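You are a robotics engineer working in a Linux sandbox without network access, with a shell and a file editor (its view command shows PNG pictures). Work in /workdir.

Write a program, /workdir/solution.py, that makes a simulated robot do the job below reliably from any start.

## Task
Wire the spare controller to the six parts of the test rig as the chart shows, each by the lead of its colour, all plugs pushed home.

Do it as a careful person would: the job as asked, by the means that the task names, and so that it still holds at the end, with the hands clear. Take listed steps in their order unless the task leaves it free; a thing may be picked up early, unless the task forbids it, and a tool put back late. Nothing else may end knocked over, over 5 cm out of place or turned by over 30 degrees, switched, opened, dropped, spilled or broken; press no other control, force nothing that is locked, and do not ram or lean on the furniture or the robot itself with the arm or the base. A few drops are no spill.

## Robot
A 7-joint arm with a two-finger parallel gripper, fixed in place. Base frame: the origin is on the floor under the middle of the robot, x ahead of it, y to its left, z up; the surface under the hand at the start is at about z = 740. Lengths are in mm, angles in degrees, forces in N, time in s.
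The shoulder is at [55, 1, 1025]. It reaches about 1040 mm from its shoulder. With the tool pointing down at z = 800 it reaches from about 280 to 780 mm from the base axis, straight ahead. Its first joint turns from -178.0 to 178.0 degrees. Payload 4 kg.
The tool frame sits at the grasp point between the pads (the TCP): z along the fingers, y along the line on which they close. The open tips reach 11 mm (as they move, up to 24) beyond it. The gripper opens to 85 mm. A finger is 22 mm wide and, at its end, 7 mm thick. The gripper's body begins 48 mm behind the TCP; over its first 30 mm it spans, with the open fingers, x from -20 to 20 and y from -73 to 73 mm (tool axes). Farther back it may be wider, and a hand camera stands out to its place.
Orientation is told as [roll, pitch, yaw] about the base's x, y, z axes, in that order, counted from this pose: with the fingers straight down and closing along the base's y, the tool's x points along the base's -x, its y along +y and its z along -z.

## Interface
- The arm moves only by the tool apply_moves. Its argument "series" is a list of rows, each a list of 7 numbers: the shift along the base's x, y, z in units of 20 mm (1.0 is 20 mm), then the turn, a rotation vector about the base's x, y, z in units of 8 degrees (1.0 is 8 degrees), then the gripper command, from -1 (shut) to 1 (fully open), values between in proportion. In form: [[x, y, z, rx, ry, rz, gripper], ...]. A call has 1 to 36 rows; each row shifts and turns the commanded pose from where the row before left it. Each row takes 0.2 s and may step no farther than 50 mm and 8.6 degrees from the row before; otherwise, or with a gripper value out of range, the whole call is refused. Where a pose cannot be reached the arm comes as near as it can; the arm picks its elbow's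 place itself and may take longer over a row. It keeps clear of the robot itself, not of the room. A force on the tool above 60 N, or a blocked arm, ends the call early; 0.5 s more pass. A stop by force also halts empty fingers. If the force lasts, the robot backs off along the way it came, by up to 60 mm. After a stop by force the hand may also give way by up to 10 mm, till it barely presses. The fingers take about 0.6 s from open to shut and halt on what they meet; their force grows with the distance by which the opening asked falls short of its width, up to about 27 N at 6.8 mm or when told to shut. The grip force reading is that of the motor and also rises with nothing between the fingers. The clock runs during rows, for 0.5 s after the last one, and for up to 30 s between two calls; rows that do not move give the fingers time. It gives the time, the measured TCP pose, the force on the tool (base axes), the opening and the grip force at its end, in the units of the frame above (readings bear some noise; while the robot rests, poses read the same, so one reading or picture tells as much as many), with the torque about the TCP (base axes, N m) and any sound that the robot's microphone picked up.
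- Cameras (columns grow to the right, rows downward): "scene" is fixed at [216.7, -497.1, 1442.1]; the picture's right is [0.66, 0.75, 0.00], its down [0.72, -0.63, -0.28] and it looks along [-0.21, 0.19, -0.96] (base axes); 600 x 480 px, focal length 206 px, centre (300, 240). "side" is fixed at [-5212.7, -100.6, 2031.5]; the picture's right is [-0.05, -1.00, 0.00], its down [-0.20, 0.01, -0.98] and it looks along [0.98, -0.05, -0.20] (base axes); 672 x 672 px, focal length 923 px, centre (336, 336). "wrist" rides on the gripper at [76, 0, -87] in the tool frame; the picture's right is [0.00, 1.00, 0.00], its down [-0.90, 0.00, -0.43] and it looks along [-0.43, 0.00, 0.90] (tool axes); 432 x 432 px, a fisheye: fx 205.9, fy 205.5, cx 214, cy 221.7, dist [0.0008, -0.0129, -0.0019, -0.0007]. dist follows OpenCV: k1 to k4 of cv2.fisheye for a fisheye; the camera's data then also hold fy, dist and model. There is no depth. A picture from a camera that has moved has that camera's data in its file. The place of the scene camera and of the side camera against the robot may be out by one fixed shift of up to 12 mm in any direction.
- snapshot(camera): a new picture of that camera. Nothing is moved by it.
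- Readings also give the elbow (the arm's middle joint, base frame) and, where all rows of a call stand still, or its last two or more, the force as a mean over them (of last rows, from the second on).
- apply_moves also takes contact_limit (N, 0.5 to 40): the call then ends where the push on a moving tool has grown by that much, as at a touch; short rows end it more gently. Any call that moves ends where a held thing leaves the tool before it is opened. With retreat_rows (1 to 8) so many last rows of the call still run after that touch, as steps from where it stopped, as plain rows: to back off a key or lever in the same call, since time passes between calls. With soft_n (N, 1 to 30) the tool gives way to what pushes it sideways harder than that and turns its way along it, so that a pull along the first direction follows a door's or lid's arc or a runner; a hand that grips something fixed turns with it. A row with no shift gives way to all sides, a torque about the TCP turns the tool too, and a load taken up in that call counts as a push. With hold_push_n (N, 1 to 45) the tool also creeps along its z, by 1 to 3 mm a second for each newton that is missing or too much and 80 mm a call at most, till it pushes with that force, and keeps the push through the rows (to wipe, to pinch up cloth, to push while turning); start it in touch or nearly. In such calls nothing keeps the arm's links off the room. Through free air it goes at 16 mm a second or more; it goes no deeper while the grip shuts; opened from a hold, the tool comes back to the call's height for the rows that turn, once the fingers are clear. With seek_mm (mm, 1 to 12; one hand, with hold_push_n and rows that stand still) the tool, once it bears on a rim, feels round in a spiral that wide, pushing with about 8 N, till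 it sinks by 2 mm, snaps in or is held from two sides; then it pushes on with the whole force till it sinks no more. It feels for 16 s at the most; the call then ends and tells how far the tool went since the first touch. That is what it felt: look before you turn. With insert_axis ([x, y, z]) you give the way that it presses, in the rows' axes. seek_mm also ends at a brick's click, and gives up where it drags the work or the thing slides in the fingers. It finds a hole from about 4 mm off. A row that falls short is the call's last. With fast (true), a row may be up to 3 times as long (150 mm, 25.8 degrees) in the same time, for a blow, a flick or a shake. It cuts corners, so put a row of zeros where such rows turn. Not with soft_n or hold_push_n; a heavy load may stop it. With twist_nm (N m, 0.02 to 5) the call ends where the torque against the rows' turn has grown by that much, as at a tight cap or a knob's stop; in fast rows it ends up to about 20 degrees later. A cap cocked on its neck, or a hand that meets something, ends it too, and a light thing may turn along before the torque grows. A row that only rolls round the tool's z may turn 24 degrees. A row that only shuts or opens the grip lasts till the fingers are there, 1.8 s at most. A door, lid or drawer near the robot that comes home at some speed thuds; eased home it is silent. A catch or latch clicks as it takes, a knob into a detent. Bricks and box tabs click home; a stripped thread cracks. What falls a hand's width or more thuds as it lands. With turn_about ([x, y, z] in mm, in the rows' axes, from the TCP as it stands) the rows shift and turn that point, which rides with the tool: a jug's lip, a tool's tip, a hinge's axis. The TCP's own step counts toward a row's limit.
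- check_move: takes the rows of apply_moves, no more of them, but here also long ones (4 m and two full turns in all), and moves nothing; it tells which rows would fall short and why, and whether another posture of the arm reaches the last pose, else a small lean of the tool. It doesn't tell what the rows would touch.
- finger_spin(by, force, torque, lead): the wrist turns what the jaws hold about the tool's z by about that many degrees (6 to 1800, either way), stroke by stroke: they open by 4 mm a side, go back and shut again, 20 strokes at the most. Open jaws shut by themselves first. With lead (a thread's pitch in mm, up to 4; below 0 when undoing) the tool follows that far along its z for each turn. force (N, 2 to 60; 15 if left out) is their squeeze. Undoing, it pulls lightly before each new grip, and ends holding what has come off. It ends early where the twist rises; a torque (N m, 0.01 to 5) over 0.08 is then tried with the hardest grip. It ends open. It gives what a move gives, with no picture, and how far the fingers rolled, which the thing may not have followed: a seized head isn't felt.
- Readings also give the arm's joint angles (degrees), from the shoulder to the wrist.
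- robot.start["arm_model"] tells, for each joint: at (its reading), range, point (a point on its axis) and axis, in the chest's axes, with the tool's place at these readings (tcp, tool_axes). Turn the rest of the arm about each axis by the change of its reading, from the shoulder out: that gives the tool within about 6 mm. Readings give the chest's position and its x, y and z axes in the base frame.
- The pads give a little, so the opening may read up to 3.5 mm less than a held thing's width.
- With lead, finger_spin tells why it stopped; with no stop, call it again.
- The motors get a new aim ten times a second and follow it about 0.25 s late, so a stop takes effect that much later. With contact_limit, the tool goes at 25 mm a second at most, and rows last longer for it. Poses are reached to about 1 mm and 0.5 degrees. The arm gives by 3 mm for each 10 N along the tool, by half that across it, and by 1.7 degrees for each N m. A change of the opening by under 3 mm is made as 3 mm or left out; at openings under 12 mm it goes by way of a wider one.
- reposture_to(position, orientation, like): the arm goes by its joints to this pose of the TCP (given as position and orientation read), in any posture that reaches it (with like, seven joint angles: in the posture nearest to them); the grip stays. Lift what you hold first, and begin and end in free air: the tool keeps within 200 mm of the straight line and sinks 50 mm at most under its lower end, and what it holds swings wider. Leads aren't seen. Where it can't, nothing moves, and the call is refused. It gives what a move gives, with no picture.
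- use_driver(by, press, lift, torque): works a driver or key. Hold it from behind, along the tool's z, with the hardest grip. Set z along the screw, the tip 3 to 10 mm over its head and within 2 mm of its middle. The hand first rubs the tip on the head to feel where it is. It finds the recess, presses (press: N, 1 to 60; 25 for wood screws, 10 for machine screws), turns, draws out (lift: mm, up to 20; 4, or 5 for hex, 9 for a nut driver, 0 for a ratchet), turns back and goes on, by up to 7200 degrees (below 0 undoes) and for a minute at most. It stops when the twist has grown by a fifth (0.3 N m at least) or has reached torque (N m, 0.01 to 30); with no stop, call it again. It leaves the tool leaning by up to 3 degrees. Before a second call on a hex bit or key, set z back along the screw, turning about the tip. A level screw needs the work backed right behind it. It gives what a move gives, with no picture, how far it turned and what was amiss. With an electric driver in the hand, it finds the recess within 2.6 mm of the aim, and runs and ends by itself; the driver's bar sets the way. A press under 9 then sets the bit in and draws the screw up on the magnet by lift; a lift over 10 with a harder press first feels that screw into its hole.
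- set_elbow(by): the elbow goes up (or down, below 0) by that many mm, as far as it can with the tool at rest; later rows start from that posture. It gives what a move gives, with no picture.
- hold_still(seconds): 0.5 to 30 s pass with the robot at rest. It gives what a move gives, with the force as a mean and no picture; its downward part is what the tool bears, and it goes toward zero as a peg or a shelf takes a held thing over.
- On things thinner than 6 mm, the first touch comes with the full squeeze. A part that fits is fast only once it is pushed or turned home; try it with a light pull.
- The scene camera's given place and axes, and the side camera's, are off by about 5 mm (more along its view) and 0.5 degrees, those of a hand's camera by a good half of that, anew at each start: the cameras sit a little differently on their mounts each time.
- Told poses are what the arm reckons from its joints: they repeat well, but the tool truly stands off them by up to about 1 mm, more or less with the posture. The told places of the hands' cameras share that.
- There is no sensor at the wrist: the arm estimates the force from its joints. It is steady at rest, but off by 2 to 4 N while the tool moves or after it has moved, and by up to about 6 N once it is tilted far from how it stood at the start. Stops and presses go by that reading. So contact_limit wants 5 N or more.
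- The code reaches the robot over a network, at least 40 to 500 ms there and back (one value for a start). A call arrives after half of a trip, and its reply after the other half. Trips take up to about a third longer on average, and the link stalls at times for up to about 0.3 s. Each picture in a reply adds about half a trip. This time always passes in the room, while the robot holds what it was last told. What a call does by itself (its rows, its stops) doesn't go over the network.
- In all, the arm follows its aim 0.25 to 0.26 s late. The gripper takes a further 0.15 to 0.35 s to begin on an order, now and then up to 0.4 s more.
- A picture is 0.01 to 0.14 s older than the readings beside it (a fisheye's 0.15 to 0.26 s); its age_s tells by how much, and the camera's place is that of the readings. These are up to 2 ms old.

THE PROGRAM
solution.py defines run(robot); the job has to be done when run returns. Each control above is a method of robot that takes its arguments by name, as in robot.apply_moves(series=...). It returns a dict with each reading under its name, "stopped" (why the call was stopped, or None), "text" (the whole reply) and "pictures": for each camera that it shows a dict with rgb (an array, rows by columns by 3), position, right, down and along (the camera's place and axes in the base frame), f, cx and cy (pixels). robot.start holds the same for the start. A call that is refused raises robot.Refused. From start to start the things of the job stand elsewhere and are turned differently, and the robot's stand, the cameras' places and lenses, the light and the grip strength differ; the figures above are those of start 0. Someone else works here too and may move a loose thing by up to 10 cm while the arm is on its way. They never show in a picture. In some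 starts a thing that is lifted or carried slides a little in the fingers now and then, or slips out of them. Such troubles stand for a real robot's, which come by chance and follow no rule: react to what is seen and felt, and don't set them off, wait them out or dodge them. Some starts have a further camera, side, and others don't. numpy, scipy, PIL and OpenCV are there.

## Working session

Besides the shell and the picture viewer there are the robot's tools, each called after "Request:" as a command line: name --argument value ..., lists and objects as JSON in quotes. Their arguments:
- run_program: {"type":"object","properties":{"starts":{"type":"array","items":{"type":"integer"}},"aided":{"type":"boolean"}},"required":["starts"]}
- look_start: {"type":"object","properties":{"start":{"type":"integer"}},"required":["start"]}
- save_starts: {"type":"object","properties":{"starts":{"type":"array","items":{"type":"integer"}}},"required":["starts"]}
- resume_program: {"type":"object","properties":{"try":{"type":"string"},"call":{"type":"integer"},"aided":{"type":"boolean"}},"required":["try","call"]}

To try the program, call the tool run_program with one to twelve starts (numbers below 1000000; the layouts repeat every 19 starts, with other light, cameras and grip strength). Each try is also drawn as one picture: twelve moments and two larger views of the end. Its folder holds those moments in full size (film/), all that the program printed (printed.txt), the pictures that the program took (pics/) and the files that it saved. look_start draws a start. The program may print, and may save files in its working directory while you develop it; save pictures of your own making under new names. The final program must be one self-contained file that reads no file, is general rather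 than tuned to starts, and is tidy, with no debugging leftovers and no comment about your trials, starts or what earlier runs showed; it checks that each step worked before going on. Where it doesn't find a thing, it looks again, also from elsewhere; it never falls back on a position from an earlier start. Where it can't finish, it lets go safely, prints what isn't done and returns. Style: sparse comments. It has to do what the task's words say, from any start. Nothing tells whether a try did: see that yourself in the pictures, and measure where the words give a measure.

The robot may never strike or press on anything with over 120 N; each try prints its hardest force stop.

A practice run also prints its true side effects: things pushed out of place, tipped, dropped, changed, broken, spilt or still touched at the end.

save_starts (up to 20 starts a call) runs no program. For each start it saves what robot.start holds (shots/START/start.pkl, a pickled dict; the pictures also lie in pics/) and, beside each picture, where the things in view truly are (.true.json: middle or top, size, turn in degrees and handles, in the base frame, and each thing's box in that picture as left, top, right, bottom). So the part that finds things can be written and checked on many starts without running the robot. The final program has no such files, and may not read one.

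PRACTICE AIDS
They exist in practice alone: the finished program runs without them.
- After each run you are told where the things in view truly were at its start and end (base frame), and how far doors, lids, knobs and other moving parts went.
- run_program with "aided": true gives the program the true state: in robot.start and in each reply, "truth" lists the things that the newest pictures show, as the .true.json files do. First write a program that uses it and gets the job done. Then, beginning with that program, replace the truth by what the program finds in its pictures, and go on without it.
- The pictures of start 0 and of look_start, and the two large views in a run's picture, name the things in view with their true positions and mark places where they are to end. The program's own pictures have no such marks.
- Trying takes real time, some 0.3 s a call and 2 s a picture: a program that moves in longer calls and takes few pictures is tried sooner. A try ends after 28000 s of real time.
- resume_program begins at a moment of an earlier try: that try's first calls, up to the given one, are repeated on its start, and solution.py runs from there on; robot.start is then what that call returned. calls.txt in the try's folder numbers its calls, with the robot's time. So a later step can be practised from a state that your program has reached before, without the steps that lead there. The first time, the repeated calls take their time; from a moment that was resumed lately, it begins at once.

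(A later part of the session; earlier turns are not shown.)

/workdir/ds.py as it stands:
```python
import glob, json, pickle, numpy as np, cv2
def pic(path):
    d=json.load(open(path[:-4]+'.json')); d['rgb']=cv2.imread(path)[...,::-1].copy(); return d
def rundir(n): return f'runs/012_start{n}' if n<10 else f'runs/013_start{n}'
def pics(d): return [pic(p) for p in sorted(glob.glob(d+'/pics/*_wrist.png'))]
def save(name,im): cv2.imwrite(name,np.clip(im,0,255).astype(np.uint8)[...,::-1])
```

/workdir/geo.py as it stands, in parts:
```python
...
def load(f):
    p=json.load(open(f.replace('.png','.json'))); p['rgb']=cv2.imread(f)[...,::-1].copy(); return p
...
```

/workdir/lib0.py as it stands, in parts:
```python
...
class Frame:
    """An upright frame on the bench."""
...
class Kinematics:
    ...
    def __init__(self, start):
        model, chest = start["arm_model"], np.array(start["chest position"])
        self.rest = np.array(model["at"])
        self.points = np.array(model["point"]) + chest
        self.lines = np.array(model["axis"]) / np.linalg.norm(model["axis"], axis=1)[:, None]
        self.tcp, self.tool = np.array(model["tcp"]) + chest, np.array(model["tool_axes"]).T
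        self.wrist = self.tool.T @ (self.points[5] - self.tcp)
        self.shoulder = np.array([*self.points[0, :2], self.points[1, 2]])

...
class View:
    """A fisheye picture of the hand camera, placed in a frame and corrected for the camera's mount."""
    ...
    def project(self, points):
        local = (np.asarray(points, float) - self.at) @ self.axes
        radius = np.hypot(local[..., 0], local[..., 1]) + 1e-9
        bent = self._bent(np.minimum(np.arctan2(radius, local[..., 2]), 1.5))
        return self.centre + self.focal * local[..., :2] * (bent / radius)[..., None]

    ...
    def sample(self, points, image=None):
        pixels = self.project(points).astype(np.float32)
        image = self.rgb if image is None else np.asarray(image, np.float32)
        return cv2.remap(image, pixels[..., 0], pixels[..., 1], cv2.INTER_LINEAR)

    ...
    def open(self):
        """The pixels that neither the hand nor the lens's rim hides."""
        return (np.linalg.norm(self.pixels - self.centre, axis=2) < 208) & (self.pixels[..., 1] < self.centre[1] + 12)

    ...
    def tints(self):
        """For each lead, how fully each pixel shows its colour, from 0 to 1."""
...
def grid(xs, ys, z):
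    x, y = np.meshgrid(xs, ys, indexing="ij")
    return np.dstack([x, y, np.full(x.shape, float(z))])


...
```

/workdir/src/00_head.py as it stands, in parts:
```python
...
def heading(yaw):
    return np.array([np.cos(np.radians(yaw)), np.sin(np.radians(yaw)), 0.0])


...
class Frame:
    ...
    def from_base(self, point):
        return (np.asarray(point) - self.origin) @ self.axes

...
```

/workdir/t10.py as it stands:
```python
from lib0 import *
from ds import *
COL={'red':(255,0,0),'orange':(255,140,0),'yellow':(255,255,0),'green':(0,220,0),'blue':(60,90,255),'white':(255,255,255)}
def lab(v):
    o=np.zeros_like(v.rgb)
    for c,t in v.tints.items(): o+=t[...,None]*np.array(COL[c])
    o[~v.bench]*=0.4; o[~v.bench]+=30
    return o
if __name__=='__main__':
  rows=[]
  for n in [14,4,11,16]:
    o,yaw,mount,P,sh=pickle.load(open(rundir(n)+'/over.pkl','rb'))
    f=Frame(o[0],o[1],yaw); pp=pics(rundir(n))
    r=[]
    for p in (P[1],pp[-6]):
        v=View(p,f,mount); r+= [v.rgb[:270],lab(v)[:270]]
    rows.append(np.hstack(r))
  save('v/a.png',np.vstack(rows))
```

Request:
run_program --starts '[3,10,11]'

```text
start 3: the program ran to its end; ended at 1015 s after 591 calls; force stops 0; side effects: none; picture: runs/014_start3/film.png
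truly, at the start (base frame, mm): blue lead middle [468.0, -303.0, 743.0]; blue plug middle [744.0, -308.0, 746.0], turned -7.0 degrees; blue plug middle [194.0, -282.0, 746.0], turned -16.0 degrees; red lead middle [314.0, -212.0, 743.0]; red plug middle [583.0, -211.0, 746.0], turned -102.0 degrees; red plug middle [41.0, -215.0, 746.0], turned -90.0 degrees; orange lead middle [416.0, -421.0, 743.0]; orange plug middle [691.0, -424.0, 746.0], turned -96.0 degrees; orange plug middle [141.0, -421.0, 746.0], turned 15.0 degrees; yellow lead middle [430.0, -216.0, 743.0]; yellow plug middle [703.0, -224.0, 746.0], turned -67.0 degrees; yellow plug middle [158.0, -202.0, 746.0], turned 101.0 degrees; green lead middle [323.0, -387.0, 743.0]; green plug middle [596.0, -441.0, 746.0], turned 161.0 degrees; green plug middle [48.0, -345.0, 746.0], turned 46.0 degrees; white lead middle [357.0, -324.0, 743.0]
truly, at the end (base frame, mm): blue lead middle [563.0, -343.0, 755.0]; blue plug middle [667.0, -466.0, 785.0], turned -4.0 degrees; blue plug middle [500.0, -466.0, 785.0], turned 114.0 degrees; red lead middle [605.0, -342.0, 760.0]; red plug middle [456.0, -466.0, 785.0], turned 125.0 degrees; orange lead middle [416.0, -405.0, 767.0]; orange plug middle [576.0, -463.0, 785.0], turned -170.0 degrees; orange plug middle [412.0, -466.0, 785.0], turned -1.0 degrees; yellow lead middle [311.0, -392.0, 772.0]; yellow plug middle [368.0, -466.0, 785.0], turned -23.0 degrees; yellow plug middle [113.0, -466.0, 785.0], turned 79.0 degrees; green lead middle [316.0, -402.0, 770.0]; green plug middle [324.0, -468.0, 785.0], turned -75.0 degrees; green plug middle [203.0, -468.0, 785.0], turned 88.0 degrees; white lead middle [203.0, -369.0, 756.0]; white plug middle [280.0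, -468.0, 785.0], turned -2.0 degrees
.8, 1.2] 0.0
   way False 0
   pinch 12.0 21.8 [-0.1 -0.9 -0.3] [-2.6 -1.5  2.4]
   nose [-16.8  -0.5  26.4] ['[-271.7  182.8   27.2]', 78.9, 14.9, 0.0]
   hole battery 18.0 None
   probe 0 0 2.25 [-4.7 -4.7  5.9]
   push -0.55 [-2.8 -3.9  4.6] ['snap']
   
T 735.0 blue ['blue', '[-206.4 -180.8    6. ]', -113.5, 0.0] False hidden []
   drag plan 9 [-206.4 -180.8    6.  -113.5   12. ] ['[-206.4 -180.8   24.6]', -113.5, 0.0, -0.0] ['[-228.4 -124.9   29.3]', -88.5, 0.0, 0.0] [-228.4 -124.9    6. ]
   drag at [ 0.1 -0.5  0. ] 0.71
   pinch 12.0 21.5 [-0.3 -0.1  0.1] [ 1.3 -1.9  2.7]
   
T 767.3 blue ['blue', '[-229.6 -136.7    6. ]', -106.4, 0.0] True hidden []
   close ['blue', '[-229.1 -137.1    6.8]', -106.4, 1.0] 0.0
   way False 0
   pinch 12.0 21.7 [-0.8 -0.2 -0. ] [1.3 1.1 1.6]
   nose [-13.9   1.4  26. ] ['[-228.5 -130.3   27.5]', -106.4, 15.0, -0.0]
   hole port 1 0.0 [-0.   0.2  0.2]
   probe 0 0 2.81 [-8.  -3.3  3.4]
   push -0.09 [-2.3 -1.4  0.6] ['snap']
   
T 821.7 red ['red', '[-176.    24.4    6. ]', -55.1, 0.0] True hidden []
   close ['red', '[-176.    24.8    6.6]', -54.8, 0.7] 0.01
   way False 0
   pinch 12.0 21.4 [ 0.1  0.3 -0.4] [-2.1 -0.1  2.9]
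   nose [-14.7   0.9  26.2] ['[-181.2   30.7   27.3]', -54.8, 15.4, -0.1]
   hole port 2 0.0 [-0.   0.3 -0.1]
   probe 0 0 2.72 [-8.8 -2.3  4.6]
   push -0.2 [-2.  -1.   1.4] ['snap']
   
T 874.2 yellow ['yellow', '[-299.  -201.1    6. ]', -108.5, 0.0] True hidden []
   close ['yellow', '[-298.6 -201.7    6.6]', -107.6, 1.2] 0.01
   way False 24
   pinch 12.0 21.8 [-0.1 -0.2 -0.5] [-1.3 -0.1  1.8]
   nose [-14.1   0.9  25.8] ['[-297.3 -194.9   27.3]', -107.6, 15.1, -0.1]
   hole auger 0.0 None
   probe 0 0 3.79 [-8.  -0.1  5.1]
   push 0.52 [-2.9 -0.8  1.5] ['snap']
   
T 927.5 orange ['orange', '[-189.3 -272.4    6. ]', -130.3, 0.0] False hidden []
   drag plan 11 [-189.3 -272.4    6.  -130.3   12. ] ['[-189.3 -272.4   24.6]', -130.3, 0.0, -0.0] ['[-178.6 -213.4   29.3]', -113.2, 0.0, 0.0] [-178.6 -213.4    6. ]
   drag at [-0.9 -1.9  0. ] -0.55
   pinch 12.7 22.1 [0.4 0.1 0. ] [2.2 0.1 1.8]
   
T 959.1 orange ['orange', '[-171.2 -220.2    6. ]', -126.5, 0.0] True hidden []
   close ['orange', '[-171.3 -221.4    7.3]', -126.5, -3.1] 0.02
   way False 0
   pinch 13.7 21.8 [0.2 0.3 1.3] [ 0.8 -0.5  2.8]
   nose [-14.    0.   27.7] ['[-167.2 -215.7   29.1]', -126.6, 15.1, 0.2]
   hole port 3 0.0 [-0.   0.5  0.1]
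   probe 0 0 3.45 [-5.6 -2.2  3.2]
   push 1.44 [-1.4 -0.9  1.8] ['snap']
not done: []

start 10: the program ran to its end; ended at 1077 s after 579 calls; force stops 0; side effects: none; picture: runs/014_start10/film.png
truly, at the start (base frame, mm): blue lead middle [404.0, 300.0, 743.0]; blue plug middle [396.0, 575.0, 746.0], turned 162.0 degrees; blue plug middle [422.0, 26.0, 746.0], turned 7.0 degrees; red lead middle [355.0, 371.0, 743.0]; red plug middle [383.0, 644.0, 746.0], turned 72.0 degrees; red plug middle [349.0, 96.0, 746.0], turned 109.0 degrees; orange lead middle [506.0, 376.0, 743.0]; orange plug middle [464.0, 649.0, 746.0], turned 111.0 degrees; orange plug middle [548.0, 104.0, 746.0], turned 94.0 degrees; yellow lead middle [302.0, 208.0, 743.0]; yellow plug middle [337.0, 480.0, 746.0], turned -7.0 degrees; yellow plug middle [288.0, -66.0, 746.0], turned 176.0 degrees; green lead middle [474.0, 101.0, 743.0]; green plug middle [459.0, 379.0, 746.0], turned 8.0 degrees; green plug middle [489.0, -177.0, 746.0], turned 177.0 degrees; white lead middle [422.0, 269.0, 743.0]
truly, at the end (base frame, mm): blue lead middle [473.0, 361.0, 761.0]; blue plug middle [565.0, 517.0, 785.0], turned -28.0 degrees; blue plug middle [566.0, 350.0, 785.0], turned 108.0 degrees; red lead middle [491.0, 398.0, 766.0]; red plug middle [565.0, 607.0, 785.0], turned 88.0 degrees; red plug middle [566.0, 306.0, 785.0], turned 104.0 degrees; orange lead middle [445.0, 347.0, 758.0]; orange plug middle [565.0, 427.0, 785.0], turned 114.0 degrees; orange plug middle [566.0, 262.0, 785.0], turned 59.0 degrees; yellow lead middle [355.0, 100.0, 748.0]; yellow plug middle [566.0, 218.0, 785.0], turned 29.0 degrees; yellow plug middle [291.0, -131.0, 746.0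], turned -170.0 degrees; green lead middle [453.0, 126.0, 758.0]; green plug middle [568.0, 175.0, 785.0], turned 76.0 degrees; green plug middle [568.0, 53.0, 785.0], turned 140.0 degrees; white lead middle [483.0, 122.0, 749.0]
sh -2.3 [-0.7 -0.4 -1.7] ['snap']
   
T 763.4 orange ['orange', '[-113.6  447.1    6. ]', 86.9, 0.0] True hidden []
   close ['orange', '[-114.   446.7    6.6]', 86.7, 1.7] 0.0
   way False 0
   pinch 12.5 30.8 [-1.4 -0.1 -2. ] [-0.4  0.3  1.9]
   nose [-15.    0.   26.3] ['[-116.2  439.    27.4]', 86.6, 15.0, -5.1]
   hole igniter 0.0 None
   probe 0 0 0.79 [-7.6 -2.9  2. ]
   probe 0 3 1.09 [-5.2 -1.8 -0.8]
   push -2.3 [-1.9 -0.  -2.6] ['snap']
   
T 813.1 green ['green', '[-115.8  256.4    6. ]', 91.6, 0.0] False hidden []
   drag plan 47 [-110.1  175.8    2.   100.1    4. ] ['[-110.1  175.8   24.6]', 100.1, 0.0, -0.0] ['[-118.6   76.2   29.3]', 89.5, 0.0, 0.0] [-118.   157.2    2. ]
   drag at [0. 0. 0.] 0.0
   pinch 3.1 30.6 [-1.  -0.1  0.3] [-0.2 -1.  -0.5]
   
T 843.2 green ['green', '[-108.3  155.4    6. ]', 85.7, 0.0] True hidden []
   close ['green', '[-109.1  156.7    6.5]', 87.0, 2.6] 0.0
   way False 0
   pinch 12.1 31.4 [-0.1  0.1 -0.2] [1.  0.2 0.8]
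   nose [-14.5   1.   26.2] ['[-108.6  149.3   27.5]', 86.7, 15.0, -0.1]
   hole port 5 0.0 [-0.   1.2  0.3]
   probe 0 0 1.92 [-6.6 -0.3  1. ]
   push -2.28 [-2.5 -2.1 -0.9] ['snap']
   
T 898.8 white ['white', '[-214.6 -315.     6. ]', -114.5, 0.0] False hidden []
   drag plan 9 [-214.6 -315.     6.  -114.5   12. ] ['[-214.6 -315.    24.6]', -114.5, 0.0, -0.0] ['[-155.4 -324.9   29.3]', -153.4, 0.0, 0.0] [-155.4 -324.9    6. ]
   drag at [-0.5 -2.1  0. ] 0.01
   pinch 12.9 30.3 [0.4 0.3 0.5] [ 0.4 -0.7  0.4]
   
T 935.0 white ['white', '[-157.1 -327.6    6. ]', -127.6, 0.0] True hidden []
   close ['white', '[-156.8 -327.3    8.6]', -127.9, -0.0] 1.0
TROUBLE the plug is not to be seen there None ['snap']
   
T 973.8 yellow ['yellow', '[-289.2 -371.     6. ]', -75.1, 0.0] True hidden []
   close ['yellow', '[-288.7 -370.8    6.3]', -73.4, 1.3] 0.0
   way False None
   way True None
TROUBLE there is no room for the fingers None ['snap']
   
T 1005.5 white ['white', '[-157.1 -327.4    6. ]', -127.9, 0.0] False hidden []
   drag plan 30 [-157.1 -327.4    6.  -127.9   12. ] ['[-157.1 -327.4   24.6]', -127.9, 0.0, -0.0] ['[-133.8 -272.2   29.3]', -119.3, 0.0, 0.0] [-133.8 -272.2    6. ]
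   drag at [-1.2 -1.6  0. ] -0.27
   pinch 12.9 31.1 [-0.3 -0.7  0.1] [0.9 0.3 0.3]
   
T 1042.9 white ['white', '[-124.7 -334.1    6. ]', -106.3, 0.0] True hidden []
   close ['white', '[-124.8 -333.     9.2]', -107.2, 1.0] 1.0
TROUBLE the plug is not to be seen there None ['snap']
not done: ['auger', 'meat probe']

start 11: the program ran to its end; ended at 964 s after 578 calls; force stops 0; side effects: none; picture: runs/014_start11/film.png
truly, at the start (base frame, mm): blue lead middle [464.0, 200.0, 743.0]; blue plug middle [462.0, 476.0, 746.0], turned 73.0 degrees; blue plug middle [468.0, -76.0, 746.0], turned 130.0 degrees; red lead middle [448.0, 407.0, 743.0]; red plug middle [446.0, 682.0, 746.0], turned 135.0 degrees; red plug middle [450.0, 131.0, 746.0], turned 155.0 degrees; orange lead middle [552.0, 377.0, 743.0]; orange plug middle [520.0, 651.0, 746.0], turned 122.0 degrees; orange plug middle [583.0, 103.0, 746.0], turned 91.0 degrees; yellow lead middle [441.0, 103.0, 743.0]; yellow plug middle [446.0, 377.0, 746.0], turned 4.0 degrees; yellow plug middle [471.0, -171.0, 746.0], turned 155.0 degrees; green lead middle [516.0, 203.0, 743.0]; green plug middle [500.0, 480.0, 746.0], turned 8.0 degrees; green plug middle [531.0, -75.0, 746.0], turned 178.0 degrees; white lead middle [385.0, 274.0, 743.0]
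truly, at the end (base frame, mm): blue lead middle [456.0, 419.0, 759.0]; blue plug middle [488.0, 520.0, 751.0], turned -140.0 degrees; blue plug middle [615.0, 350.0, 785.0], turned 41.0 degrees; red lead middle [491.0, 445.0, 761.0]; red plug middle [615.0, 607.0, 785.0], turned 90.0 degrees; red plug middle [615.0, 306.0, 785.0], turned -31.0 degrees; orange lead middle [490.0, 382.0, 752.0]; orange plug middle [616.0, 427.0, 785.0], turned 88.0 degrees; orange plug middle [582.0, 234.0, 746.0], turned 26.0 degrees; yellow lead middle [482.0, 163.0, 751.0]; yellow plug middle [418.0, 427.0, 747.0], turned 8.0 degrees; yellow plug middle [616.0, -37.0, 785.0], turned 111.0 degrees; green lead middle [509.0, 185.0, 758.0]; green plug middle [617.0, 174.0, 785.0], turned 85.0 degrees; green plug middle [616.0, 53.0, 785.0], turned 90.0 degrees; white lead middle [484.0, 6.0, 759.0]
be 0 0 -1.58 [-14.6   1.1   5.9]
   probe 0 3 2.62 [-5.1  2.3  4. ]
   push -1.68 [ 0.6  1.7 -2.5] ['snap']
   
T 734.2 blue ['blue', '[-82.  274.2   6. ]', -45.7, 0.0] False hidden []
   drag plan 38 [-82.  274.2   6.  -45.7  12. ] ['[-82.  274.2  24.6]', -45.7, 0.0, -0.0] ['[-168.   325.2   29.3]', -34.3, 0.0, 0.0] [-168.   325.2    6. ]
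TROUBLE no way was found for the hand None ['snap']
   
T 748.7 white ['white', '[-283.3 -328.2    6. ]', -51.5, 0.0] True hidden []
   close ['white', '[-282.8 -327.4   10.2]', -47.2, 6.9] 1.0
TROUBLE the plug is not to be seen there None ['snap']
   
T 770.9 blue ['blue', '[-81.9 274.4   6. ]', -44.9, 0.0] False hidden []
   drag plan 79 [-167.8  317.     2.    27.7    4. ] ['[-167.8  317.    24.6]', 27.7, 0.0, -0.0] ['[-256.4  270.5   29.3]', 27.7, 0.0, 0.0] [-163.4  319.3    2. ]
   drag at [-0.9  1.8  0. ] 5.0
   pinch 2.4 31.7 [ 0.  -0.1 -0.3] [-0.   0.2  1.2]
   
T 796.5 orange ['orange', '[-109.9 -100.5    6. ]', -61.6, 0.0] True hidden []
   close ['orange', '[-108.9 -100.4    6.8]', -60.5, 1.1] 0.02
   way False 1056
   way True 816
TROUBLE there is no room for the fingers None ['snap']
   
T 826.2 white ['white', '[-283.2 -329.     6. ]', -51.2, 0.0] False hidden []
   drag plan 12 [-283.2 -329.     6.   -51.2   12. ] ['[-283.2 -329.    24.6]', -51.2, 0.0, -0.0] ['[-220.9 -278.9   29.3]', -105.9, 0.0, 0.0] [-220.9 -278.9    6. ]
   drag at [1.3 1.2 0. ] 2.24
   pinch 12.1 31.6 [ 0.4 -0.5  0.6] [0.1 0.  1.9]
   
T 858.6 white ['white', '[-222.3 -283.5    6. ]', -65.8, 0.0] True hidden []
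   close ['white', '[-222.2 -283.6    8.8]', -65.6, 0.4] 0.09
   way False 0
   pinch 12.1 32.4 [ 0.3 -0.1  0.1] [0.8 1.4 2. ]
   nose [-15.3  -1.   27. ] ['[-225.  -274.9   30.8]', -65.5, 15.7, -0.1]
   hole meat probe 0.0 None
   probe 0 0 -0.08 [-11.9   4.    3.9]
   probe 0 3 2.82 [-2.3  1.2  2.6]
   push -0.28 [-2.   0.9  1.5] ['snap']
   
T 908.1 blue ['blue', '[-142.1  279.     6. ]', -24.3, 0.0] True hidden []
   close ['blue', '[-143.2  279.7   10.7]', -24.1, -14.9] 0.05
   way False 128
   way True 120
TROUBLE there is no room for the fingers None ['snap']
   
T 935.9 orange ['orange', '[-109.7 -100.9    6. ]', -61.3, 0.0] False hidden []
   drag plan 82 [-127.   -64.2    2.   -63.4    4. ] ['[-127.   -64.2   24.6]', -63.4, 0.0, -0.0] ['[-119.8   55.6   29.3]', -87.9, 0.0, 0.0] [-118.3   14.6    2. ]
   drag at [-1.8 -0.9  0. ] 0.0
   pinch 3.3 32.2 [-0.5  0.3  0.7] [0.2 1.8 3.2]
not done: ['fan', 'port 3', 'port 4']
```

```bash
cd /workdir && grep -v "^   $" runs/014_start11/printed.txt | cut -c1-130 | head -120
```

```text
rig [630.2 241.2 740. ] -0.05 mount [ 1.99  1.37  0.12  0.18  0.12 -0.15] 37 4 shoulder [-570. -242.  285.]
T 49.5 green ['green', '[ -99.4 -313.2    6. ]', -86.4, 0.0] True hidden []
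   close ['green', '[ -99.1 -313.     6.5]', -87.1, 1.3] 0.02
   way False 0
   pinch 12.1 32.1 [-0.1 -0.   0.3] [0.8 0.3 1.4]
   nose [-16.1  -0.4  27.4] ['[ -99.2 -303.6   28.3]', -87.0, 14.9, 0.0]
   hole pit sensor 0.0 None
   probe 0 0 2.89 [-5.8  0.9  3.2]
   push -1.65 [-1.   1.9  0.2] ['snap']
T 100.3 orange ['orange', '[-109.8  411.6    6. ]', 96.6, 0.0] True hidden []
   close ['orange', '[-110.   411.6    6.3]', 97.2, 1.7] 0.0
   way False 0
   pinch 12.3 31.8 [ 0.4 -0.7 -0.1] [1.1 2.2 1.9]
   nose [-13.5   1.3  28.8] ['[-111.8  404.1   30.2]', 96.5, 15.0, -9.1]
   hole igniter 0.0 None
   probe 0 0 1.9 [-9.2 -2.2  3.1]
   probe 0 3 -0.71 [-9.8 -1.   3.5]
   probe 0 -3 -0.71 [-8.1  0.2  3.6]
   probe 2.7 1.5 -0.61 [-8.5  0.2  5.1]
   probe -2.7 1.5 1.69 [-6.   3.1  1.1]
   push -1.04 [-0.7  2.1  1.1] ['snap']
T 160.1 orange ['orange', '[ -35.2 -195.5    6. ]', -103.0, 0.0] False hidden []
   drag plan 22 [ -35.2 -195.5    6.  -103.    12. ] ['[ -46.6 -192.9   30. ]', 77.0, 0.0, -26.0] ['[-109.5  -76.8   29.3]', 115.6
   drag at [-0.2 -0.7  0. ] -0.62
TROUBLE the fingers came down on something stopped in row 3: the force on the tool changed by as much as was asked; the commanded 
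T 189.8 green ['green', '[-129.9  260.7    6. ]', 98.3, 0.0] True hidden []
   close ['green', '[-130.5  261.1    6.2]', 99.2, 1.3] 0.0
   way False 0
   pinch 12.1 31.4 [-0.2  0.4  0.2] [-0.7  1.8  3.2]
   nose [-13.2   0.9  26.5] ['[-128.6  255.    28.2]', 98.8, 14.7, 0.2]
   hole port 5 0.0 [-0.   0.3  0.4]
   probe 0 0 2.92 [-6.   0.8  1.7]
   push -1.28 [-0.5  3.1  2. ] ['snap']
T 236.5 yellow ['yellow', '[-159.3 -410.3    6. ]', -81.4, 0.0] True hidden []
   close ['yellow', '[-158.7 -410.8    6.8]', -82.0, 1.2] 0.01
   way False 0
   pinch 12.1 31.9 [ 0.4 -0.1  0.1] [0.6 1.2 0.8]
   nose [-15.7  -0.9  26.9] ['[-159.1 -402.3   28. ]', -81.9, 14.7, 0.2]
   hole auger 0.0 None
   probe 0 0 2.05 [-7.4  1.8  4.2]
   push -1.0 [-1.3  0.3  1.9] ['snap']
T 282.4 blue ['blue', '[-161.4 -315.7    6. ]', -88.1, 0.0] True hidden []
   close ['blue', '[-161.1 -316.     6.6]', -88.1, 1.3] 0.0
   way False 0
   pinch 12.1 32.0 [ 0.1 -0.1 -0.4] [0.2 1.  2.2]
   nose [-15.8  -0.5  26.5] ['[-160.9 -307.3   27.4]', -88.1, 15.1, 0.1]
   hole port 1 0.0 [-0.   0.7  0.5]
   probe 0 0 1.55 [-7.8 -2.4  4.1]
   probe 0 3 1.76 [-5.2  0.6 -0.4]
   push -1.83 [-0.1  0.2 -1.5] ['snap']
T 336.8 orange ['orange', '[ -14.5 -241.4    6. ]', -69.5, 0.0] False hidden []
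   drag plan 108 [ -63.4 -100.1    2.   -70.5    4. ] ['[ -66.6 -101.3   26.5]', 109.5, 0.0, -8.0] ['[-215.5   29.7   29.3]', 131.
   drag at [-0.9 -0.3  0. ] 0.0
   pinch 2.9 31.5 [ 0.2 -0.6  0.6] [ 0.8 -0.3  2.1]
TROUBLE the arm stopped short stopped in row 10: the arm was blocked; the commanded pose is now the measured one ['snap']
T 377.4 blue ['blue', '[-159.8  413.4    6. ]', 102.8, 0.0] True hidden []
   close ['blue', '[-160.1  412.9    6.7]', 102.9, 1.2] 0.0
   way False 328
   way True None
TROUBLE there is no room for the fingers None ['snap']
T 402.7 red ['red', '[-212.7 -102.4    6. ]', -87.8, 0.0] True hidden []
   close ['red', '[-212.1 -103.1    6.7]', -87.2, 0.8] 0.0
   way False 0
   pinch 12.1 32.2 [0.1 0.7 0.2] [ 0.2 -0.4  0.1]
   nose [-16.5  -0.6  27.2] ['[-212.   -93.6   28. ]', -87.1, 14.9, 0.1]
   hole port 2 0.0 [-0.   0.3  0.1]
   probe 0 0 1.97 [-8.2 -0.4  4.6]
   probe 0 3 1.77 [-7.8 -0.   0.2]
   probe 0 -3 -0.64 [-8.5  0.4  5. ]
   probe 2.7 1.5 -0.89 [-12.5  -1.    5.7]
   probe -2.7 1.5 1.57 [-6.3  2.6  0.7]
   push -1.31 [-1.2  4.7  0.1] ['snap']
T 465.3 red ['red', '[-183.5  447.2    6. ]', 92.8, 0.0] True hidden []
   close ['red', '[-184.3  446.1    7.1]', 93.1, 1.9] 0.0
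   way False 0
   pinch 12.3 31.7 [-1.3 -0.1 -1.8] [-0.9  0.9  6.3]
   nose [-13.6  -0.5  26.3] ['[-186.2  440.    27.8]', 92.9, 14.9, -5.2]
   hole battery 18.0 None
   probe 0 0 1.22 [-7.  -4.   2.7]
   push -1.68 [-3.5 -0.   1.4] ['snap']
T 512.6 blue ['blue', '[-152.4  431.7    6. ]', 87.5, 0.0] True hidden []
   close ['blue', '[-153.   430.1    8. ]', 88.8, 5.2] 0.01
   way False 0
   pinch 13.2 32.1 [-0.4  0.4 -0.1] [0.6 0.4 3.4]
   nose [-13.3   0.6  26. ] ['[-152.7  421.4   28.9]', 88.7, 20.5, -0.2]
   hole fan 0.0 None
   probe 0 0 -2.17 [-11.8  -2.1   2.9]
   probe 0 3 1.43 [-6.9  3.8 -1.4]
   push -6.67 [-2.3  2.8  0.1] []
   probe 0 -3 -1.47 [-10.1  -1.5   4.1]
   probe 2.7 1.5 -1.57 [-11.5  -1.4   3.7]
   probe -2.7 1.5 -1.67 [-11.2  -1.5   4.2]
   probe 2.7 -1.5 -1.82 [-11.6  -1.6   3.3]
   probe -2.7 -1.5 -1.47 [-12.3   0.6   4.1]
   probe 0 6 0.93 [-8.7 -1.4  4.8]
   probe 0 -6 -1.77 [-11.3  -0.5   5. ]
TROUBLE the plug would not go in None []
T 591.3 blue ['blue', '[-33.4 302.    6. ]', -35.5, 0.0] True hidden []
   close ['blue', '[-37.3 303.1  13.4]', -29.1, -16.1] 0.06
   way False None
   way True None
TROUBLE there is no room for the fingers None []
T 614.1 blue ['blue', '[-33.1 302.1   6. ]', -35.9, 0.0] False hidden []
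   drag plan 20 [-33.1 302.1   6.  -35.9  12. ] ['[-40.  292.6  30. ]', 144.1, 0.0, -26.0] ['[-106.2  269.4   29.3]', 183.2, 0.0, 
   drag at [-3.2  2.6  0. ] 1.62
   pinch 12.8 31.6 [ 0.2 -0.7  0.5] [0.5 1.2 3.8]
T 649.5 blue ['blue', '[-82.9 273.    6. ]', -45.9, 0.0] True hidden []
   close ['blue', '[-83.9 273.9  10.5]', -42.0, -13.5] 0.02
   way False 0
   pinch 14.1 31.6 [-0.1 -0.2  0.4] [-1.1 -0.3  1.5]
TROUBLE the fingers shut to 14.1 mm None []
T 682.7 white ['white', '[-209.9  308.8    6. ]', 77.1, 0.0] True hidden []
   close ['white', '[-210.2  307.7    8.1]', 77.0, 2.0] 0.05
   way False 0
   pinch 12.1 31.9 [ 0.7 -0.5 -1. ] [0.9 1.6 4.6]
   nose [-14.2   0.8  25.6] ['[-211.2  299.8   29. ]', 77.1, 16.8, -0.3]
   hole port 6 0.0 [-0.   0.5  0.5]
   probe 0 0 -1.58 [-14.6   1.1   5.9]
   probe 0 3 2.62 [-5.1  2.3  4. ]
   push -1.68 [ 0.6  1.7 -2.5] ['snap']
```

View /workdir/runs/014_start3/film.png

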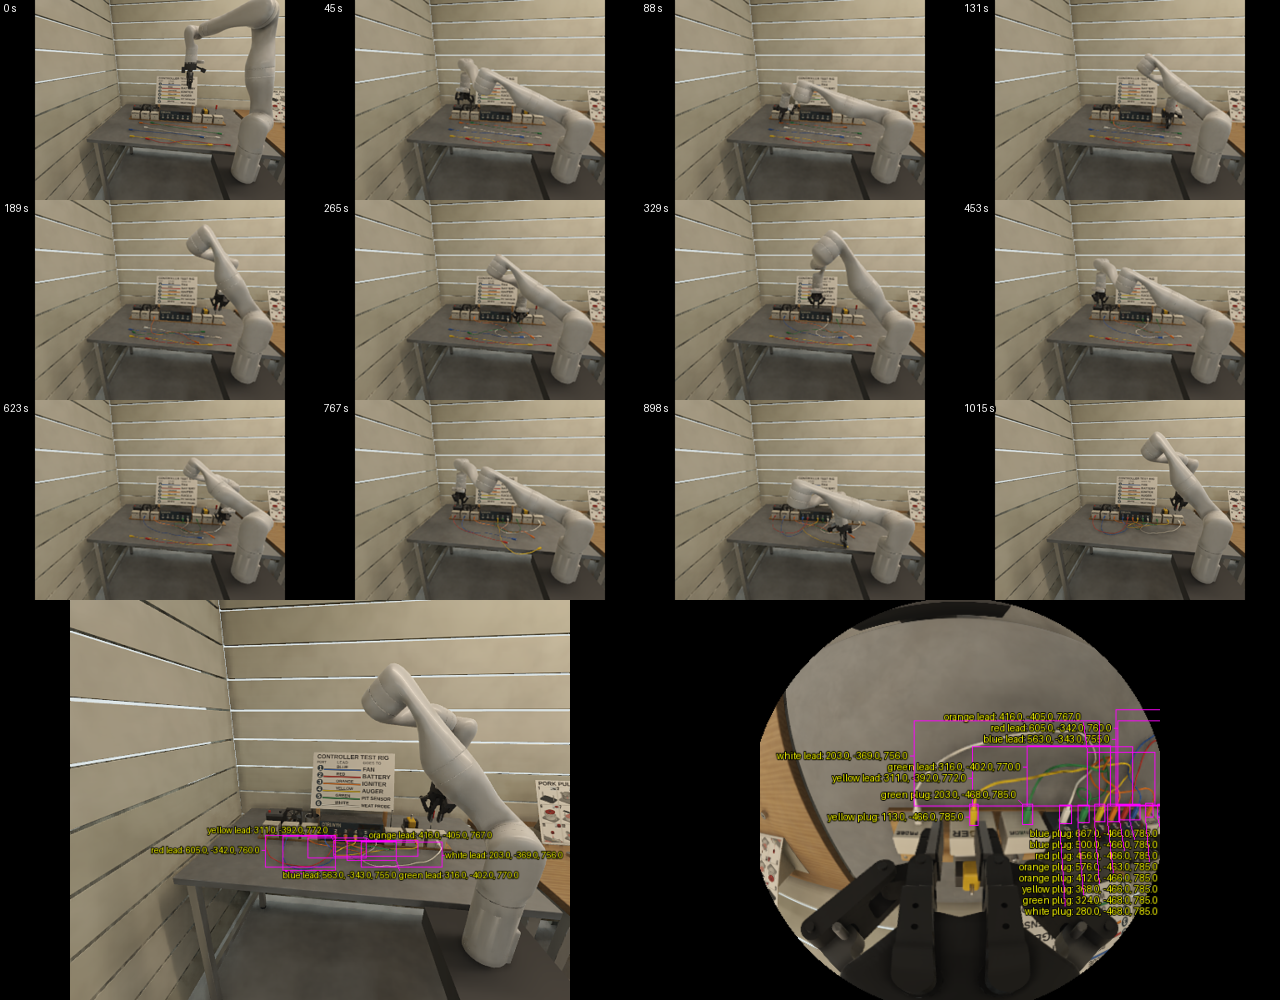

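```bash
cd /workdir && cat > sv.py <<'E'
"""sv.py rundir [every] : survey maps of a run -> v/a.png"""
import sys,re
from lib0 import *
from ds import *
d=sys.argv[1]
t=open(d+'/printed.txt').read()
m=re.search(r'rig \[(.*?)\] (\S+) mount \[(.*?)\]',t)
o=np.array(m[1].split(),float); f=Frame(o[0],o[1],float(m[2])); mount=np.array(m[3].split(),float)
files=sorted(glob.glob(d+'/pics/*_wrist.json'),key=lambda p:int(p.split('/')[-1].split('_')[0]))
S=[p for p in files[5:] if abs(json.load(open(p))['position'][2]-1020)<6]
G=[S[i:i+3] for i in range(0,len(S)-2,3)]
sel=eval(sys.argv[2]) if len(sys.argv)>2 else range(len(G))
sc=float(sys.argv[3]) if len(sys.argv)>3 else 1.8
ims=[]
for k in sel:
    pts=grid(np.arange(30,-325,-sc),np.arange(540,-470,-sc),4)
    best=np.zeros(pts.shape[:2]); out=np.zeros(pts.shape)
    for p in G[k]:
        v=View(pic(p[:-5]+'.png'),f,mount); w=(v.sample(pts,v.open)>0.9)/np.linalg.norm(pts-v.at,axis=2)
        m=w>best; out[m]=v.sample(pts)[m]*1.25; best[m]=w[m]
    out=np.ascontiguousarray(out); cv2.putText(out,f'{k} #{G[k][0].split("/")[-1][:4]}',(5,out.shape[0]-8),0,0.6,(255,255,0),1)
    ims.append(out)
c=max(1,1750//ims[0].shape[1])
while len(ims)%c: ims.append(ims[0]*0)
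save('v/a.png',np.vstack([np.hstack(ims[i:i+c]) for i in range(0,len(ims),c)]))
E
python3 sv.py runs/014_start3; grep -v "^   $" runs/014_start3/printed.txt | grep "^T\|hole" | cut -c1-100
```

```text
T 47.3 orange ['orange', '[ -57.5 -249.3    6. ]', -89.6, 0.0] True hidden []
TROUBLE there is no room for the fingers None []
T 74.6 orange ['orange', '[-56.  301.9   6. ]', 84.9, 0.0] True hidden []
   hole igniter 0.0 None
T 118.7 orange ['orange', '[ -57.4 -260.9    6. ]', -94.4, 0.0] False hidden []
T 154.7 green ['green', '[-40.5 201.9   6. ]', 70.0, 0.0] False hidden []
T 187.9 white ['white', '[-124.4  241.4    6. ]', 82.5, 0.0] True hidden []
   hole port 6 0.0 [-0.   0.7  0.3]
T 238.3 green ['green', '[ -91.2 -325.7    6. ]', -56.6, 0.0] True hidden []
   hole pit sensor 0.0 None
T 283.7 blue ['blue', '[-171.7  354.     6. ]', 89.3, 0.0] True hidden []
   hole fan 6.0 None
T 334.6 white ['white', '[-174.8 -325.5    6. ]', -92.5, 0.0] True hidden []
TROUBLE the plug is not to be seen there None ['snap']
T 368.7 orange ['orange', '[-190.8 -268.3    6. ]', -135.9, 0.0] True hidden []
TROUBLE there is no room for the fingers None ['snap']
T 405.2 green ['green', '[-198.4  202.8    6. ]', 78.1, 0.0] True hidden []
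   hole port 5 0.0 [-0.   0.4  0.4]
T 452.1 blue ['blue', '[-205.4 -183.9    6. ]', -90.5, 0.0] True hidden []
TROUBLE there is no room for the fingers None ['snap']
T 486.4 white ['white', '[-174.7 -325.2    6. ]', -92.4, 0.0] False hidden []
T 522.6 white ['white', '[-122.6 -338.4    6. ]', -70.5, 0.0] True hidden []
TROUBLE the plug is not to be seen there None ['snap']
T 549.9 white ['white', '[-122.4 -339.1    6. ]', -70.9, 0.0] False hidden []
T 580.9 white ['white', '[-112.1 -280.5    6. ]', -63.3, 0.0] True hidden []
   hole meat probe 0.0 None
T 643.5 yellow ['yellow', '[-257.   316.5    6. ]', 85.8, 0.0] True hidden []
   hole port 4 0.0 None
T 689.9 red ['red', '[-269.2  192.6    6. ]', 79.5, 0.0] True hidden []
   hole battery 18.0 None
T 735.0 blue ['blue', '[-206.4 -180.8    6. ]', -113.5, 0.0] False hidden []
T 767.3 blue ['blue', '[-229.6 -136.7    6. ]', -106.4, 0.0] True hidden []
   hole port 1 0.0 [-0.   0.2  0.2]
T 821.7 red ['red', '[-176.    24.4    6. ]', -55.1, 0.0] True hidden []
   hole port 2 0.0 [-0.   0.3 -0.1]
T 874.2 yellow ['yellow', '[-299.  -201.1    6. ]', -108.5, 0.0] True hidden []
   hole auger 0.0 None
T 927.5 orange ['orange', '[-189.3 -272.4    6. ]', -130.3, 0.0] False hidden []
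T 959.1 orange ['orange', '[-171.2 -220.2    6. ]', -126.5, 0.0] True hidden []
   hole port 3 0.0 [-0.   0.5  0.1]
```

View /workdir/v/a.png

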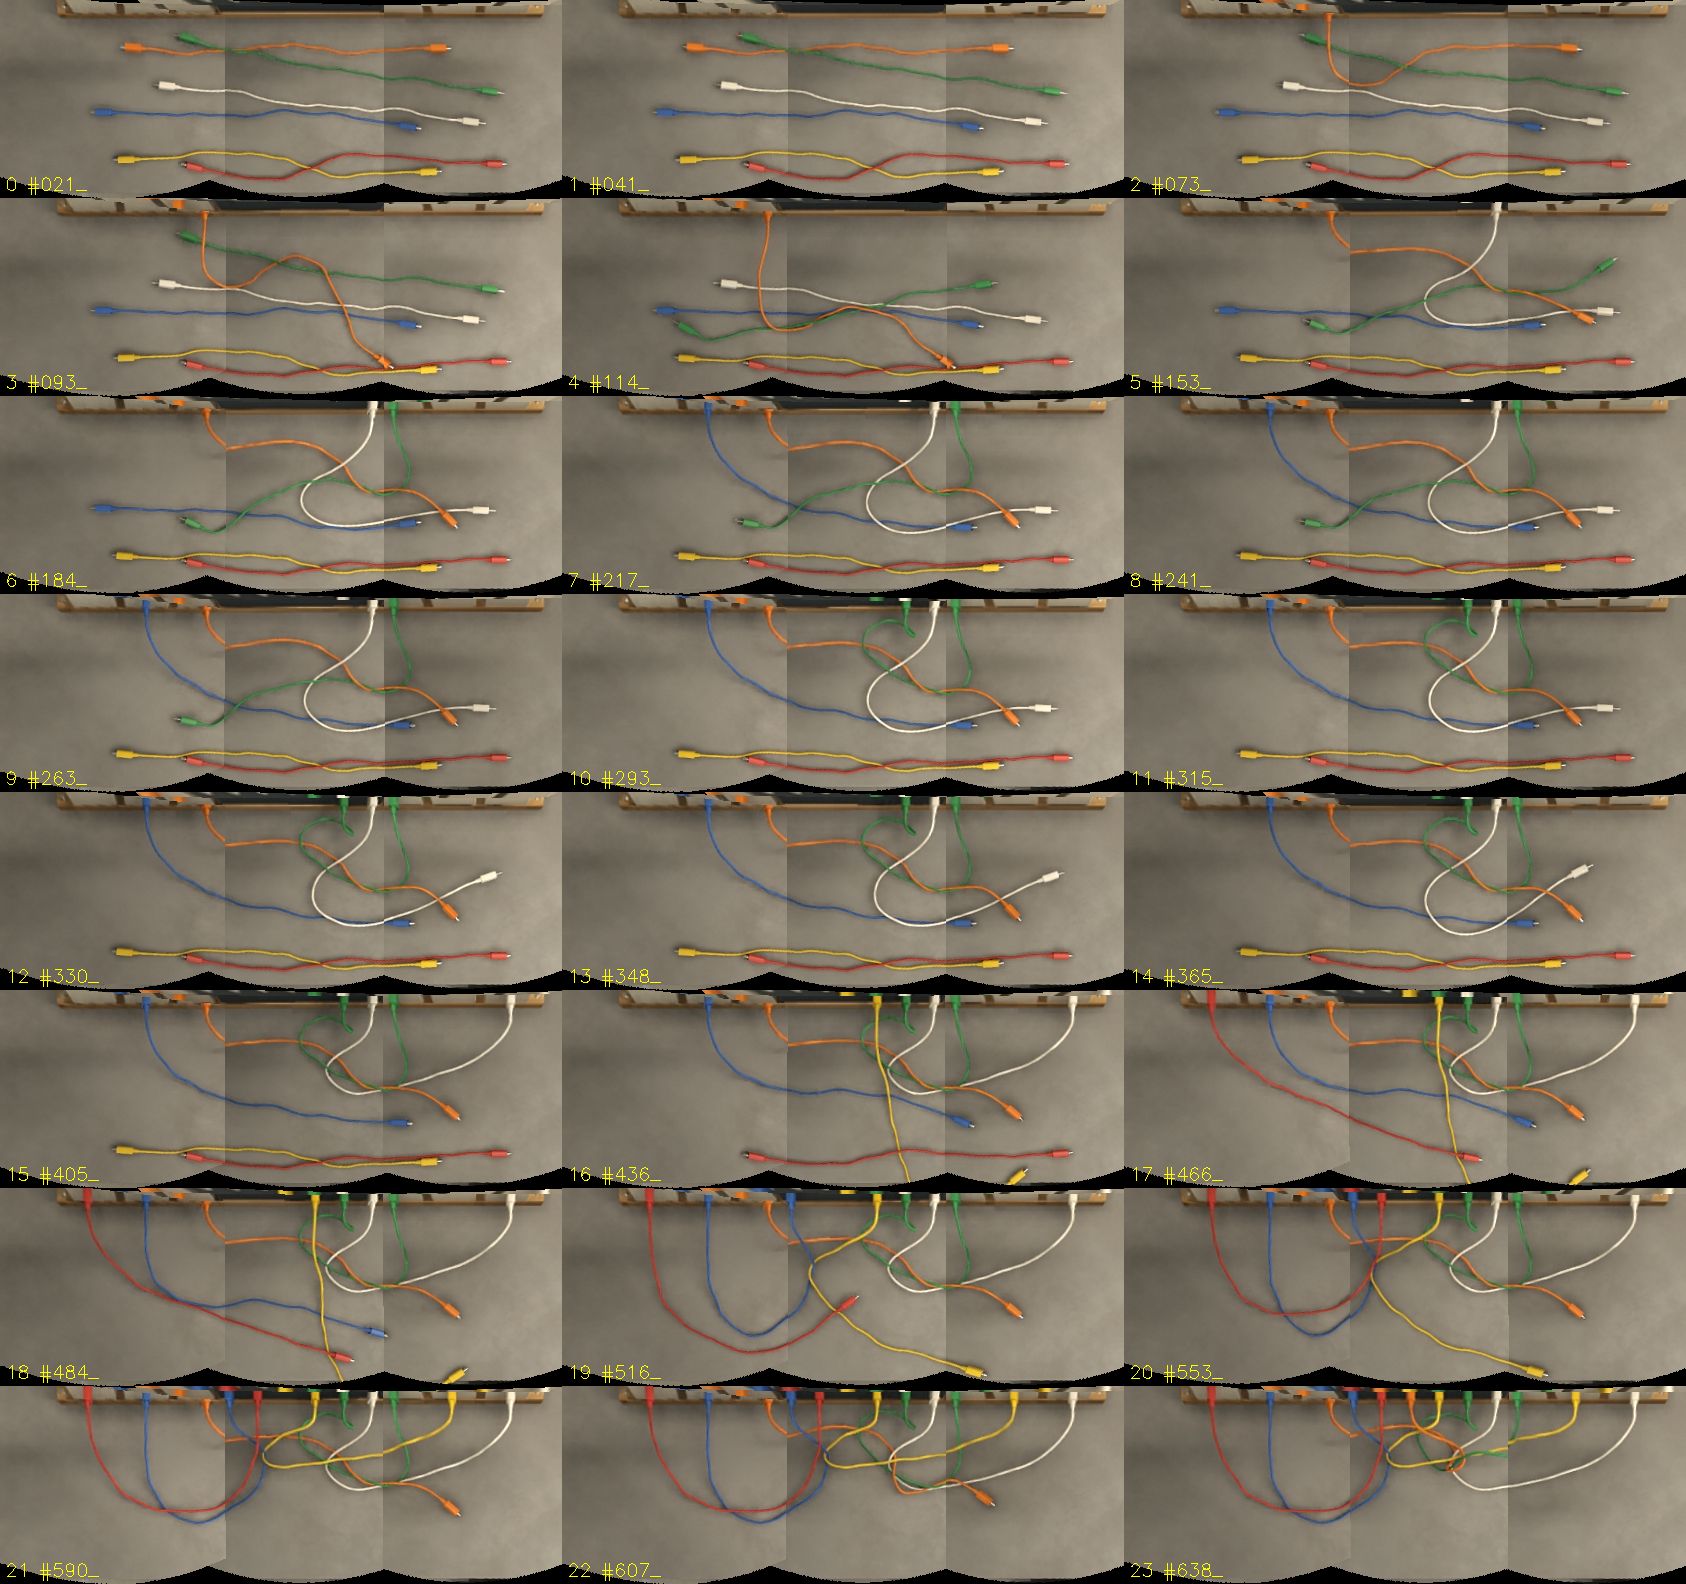

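```bash
cd /workdir && sed -n '60,100p' runs/014_start11/calls.txt | awk '{printf "%s %s %s | ", $1,$2,substr($4,1,5)}'; echo; grep -h "way True" runs/014*/printed.txt | sort | uniq -c; grep -v "^   $" runs/014_start10/printed.txt | grep -A0 "TROUBLE\|probe\|push" | cut -c1-110 | head -40
cat > t14.py <<'E'
import re
from t10 import *
def runinfo(d):
    t=open(d+'/printed.txt').read()
    m=re.search(r'rig \[(.*?)\] (\S+) mount \[(.*?)\]',t)
    o=np.array(m[1].split(),float); f=Frame(o[0],o[1],float(m[2])); mount=np.array(m[3].split(),float)
    files=sorted(glob.glob(d+'/pics/*_wrist.json'),key=lambda p:int(p.split('/')[-1].split('_')[0]))
    return f,mount,files
def closeviews(d,at,yaw):
    f,mount,files=runinfo(d); out=[]
    for p in files:
        j=json.load(open(p)); c=f.from_base(j['position'])
        if 135<c[2]<165 and np.linalg.norm(c[:2]-(np.array(at)-105*heading(yaw)[:2]))<80: out.append((p,View(pic(p[:-5]+'.png'),f,mount)))
    return out
if __name__=='__main__':
  rows=[]
  for d,at,yaw in [('runs/014_start10',(-157,-327),-128),('runs/014_start11',(-283,-328),-50),('runs/014_start11',(-210,308),77),('runs/014_start3',(-175,-325),-92)]:
    r=[]
    for p,v in closeviews(d,at,yaw)[:3]:
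        u,w=np.round(v.project([*at,6])).astype(int)
        for im in (v.rgb*1.2,np.dstack([v.tints['white']*255]*3)): r.append(cv2.resize(np.float32(im[w-35:w+25,u-25:u+25]),None,fx=5,fy=5,interpolation=cv2.INTER_CUBIC))
    while len(r)<6: r.append(r[0]*0)
    rows.append(np.hstack(r))
  save('v/a.png',np.vstack(rows))
E
python3 t14.py
```

```text
60 107.7 snaps | 61 109.4 apply | 62 110.0 snaps | 63 111.6 apply | 64 112.7 apply | 65 114.4 apply | 66 116.5 apply | 67 117.2 snaps | 68 118.5 apply | 69 122.6 apply | 70 123.3 snaps | 71 124.7 apply | 72 125.4 snaps | 73 126.5 apply | 74 127.2 snaps | 75 128.8 apply | 76 129.9 apply | 77 130.9 apply | 78 131.6 snaps | 79 133.2 apply | 80 134.1 apply | 81 135.1 apply | 82 135.8 snaps | 83 137.2 apply | 84 138.2 apply | 85 139.1 apply | 86 139.8 snaps | 87 141.2 apply | 88 142.2 apply | 89 143.1 apply | 90 143.8 snaps | 91 145.2 apply | 92 148.0 apply | 93 149.5 apply | 94 150.7 apply | 95 152.8 apply | 96 153.5 snaps | 97 156.5 apply | 98 157.2 snaps | 99 160.1 apply | 100 160.7 snaps | 
      1    way True 104
      2    way True 120
      1    way True 1240
      1    way True 160
      1    way True 192
      1    way True 816
      4    way True None
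   probe 0 0 1.63 [-6.8  1.4  0.7]
   push -3.39 [-1.  -0.7 -0.5] ['snap']
--
TROUBLE the fingers shut to 0.0 mm None ['snap']
--
TROUBLE there is no room for the fingers None ['snap']
--
   probe 0 0 0.81 [-8.6 -1.   3.6]
   probe 0 3 0.61 [-6.4 -1.2 -1. ]
   push -1.0 [ 1.6  0.  -0.7] ['snap']
--
TROUBLE there is no room for the fingers None ['snap']
--
TROUBLE the plug is not to be seen there None ['snap']
--
   probe 0 0 2.17 [-5.6 -1.1  1.5]
   push -1.83 [-2.2 -0.5 -0.6] ['snap']
--
   probe 0 0 0.94 [-5.9 -2.7  0.8]
   push -1.9 [-1.2  0.4 -1.3] ['snap']
--
   probe 0 0 0.74 [-6.6 -2.4 -1. ]
   push -2.49 [-2.4 -2.3 -0.7] ['snap']
--
   probe 0 0 0.36 [-7.6 -0.8  2.2]
   probe 0 3 0.66 [-5.7 -2.2  1.1]
   push -1.71 [-1.1 -0.8 -1.8] ['snap']
--
   probe 0 0 0.58 [-7.1 -1.8  2.1]
   probe 0 3 0.62 [-6.2 -0.1 -1.6]
   push -2.18 [ 0.6 -0.7 -5. ] ['snap']
--
TROUBLE there is no room for the fingers None ['snap']
--
TROUBLE the plug is not to be seen there None ['snap']
--
   probe 0 0 0.35 [-8.6 -1.8  3.5]
   probe 0 3 0.75 [-6.2  1.2  0.2]
   push -2.3 [-0.7 -0.4 -1.7] ['snap']
--
```

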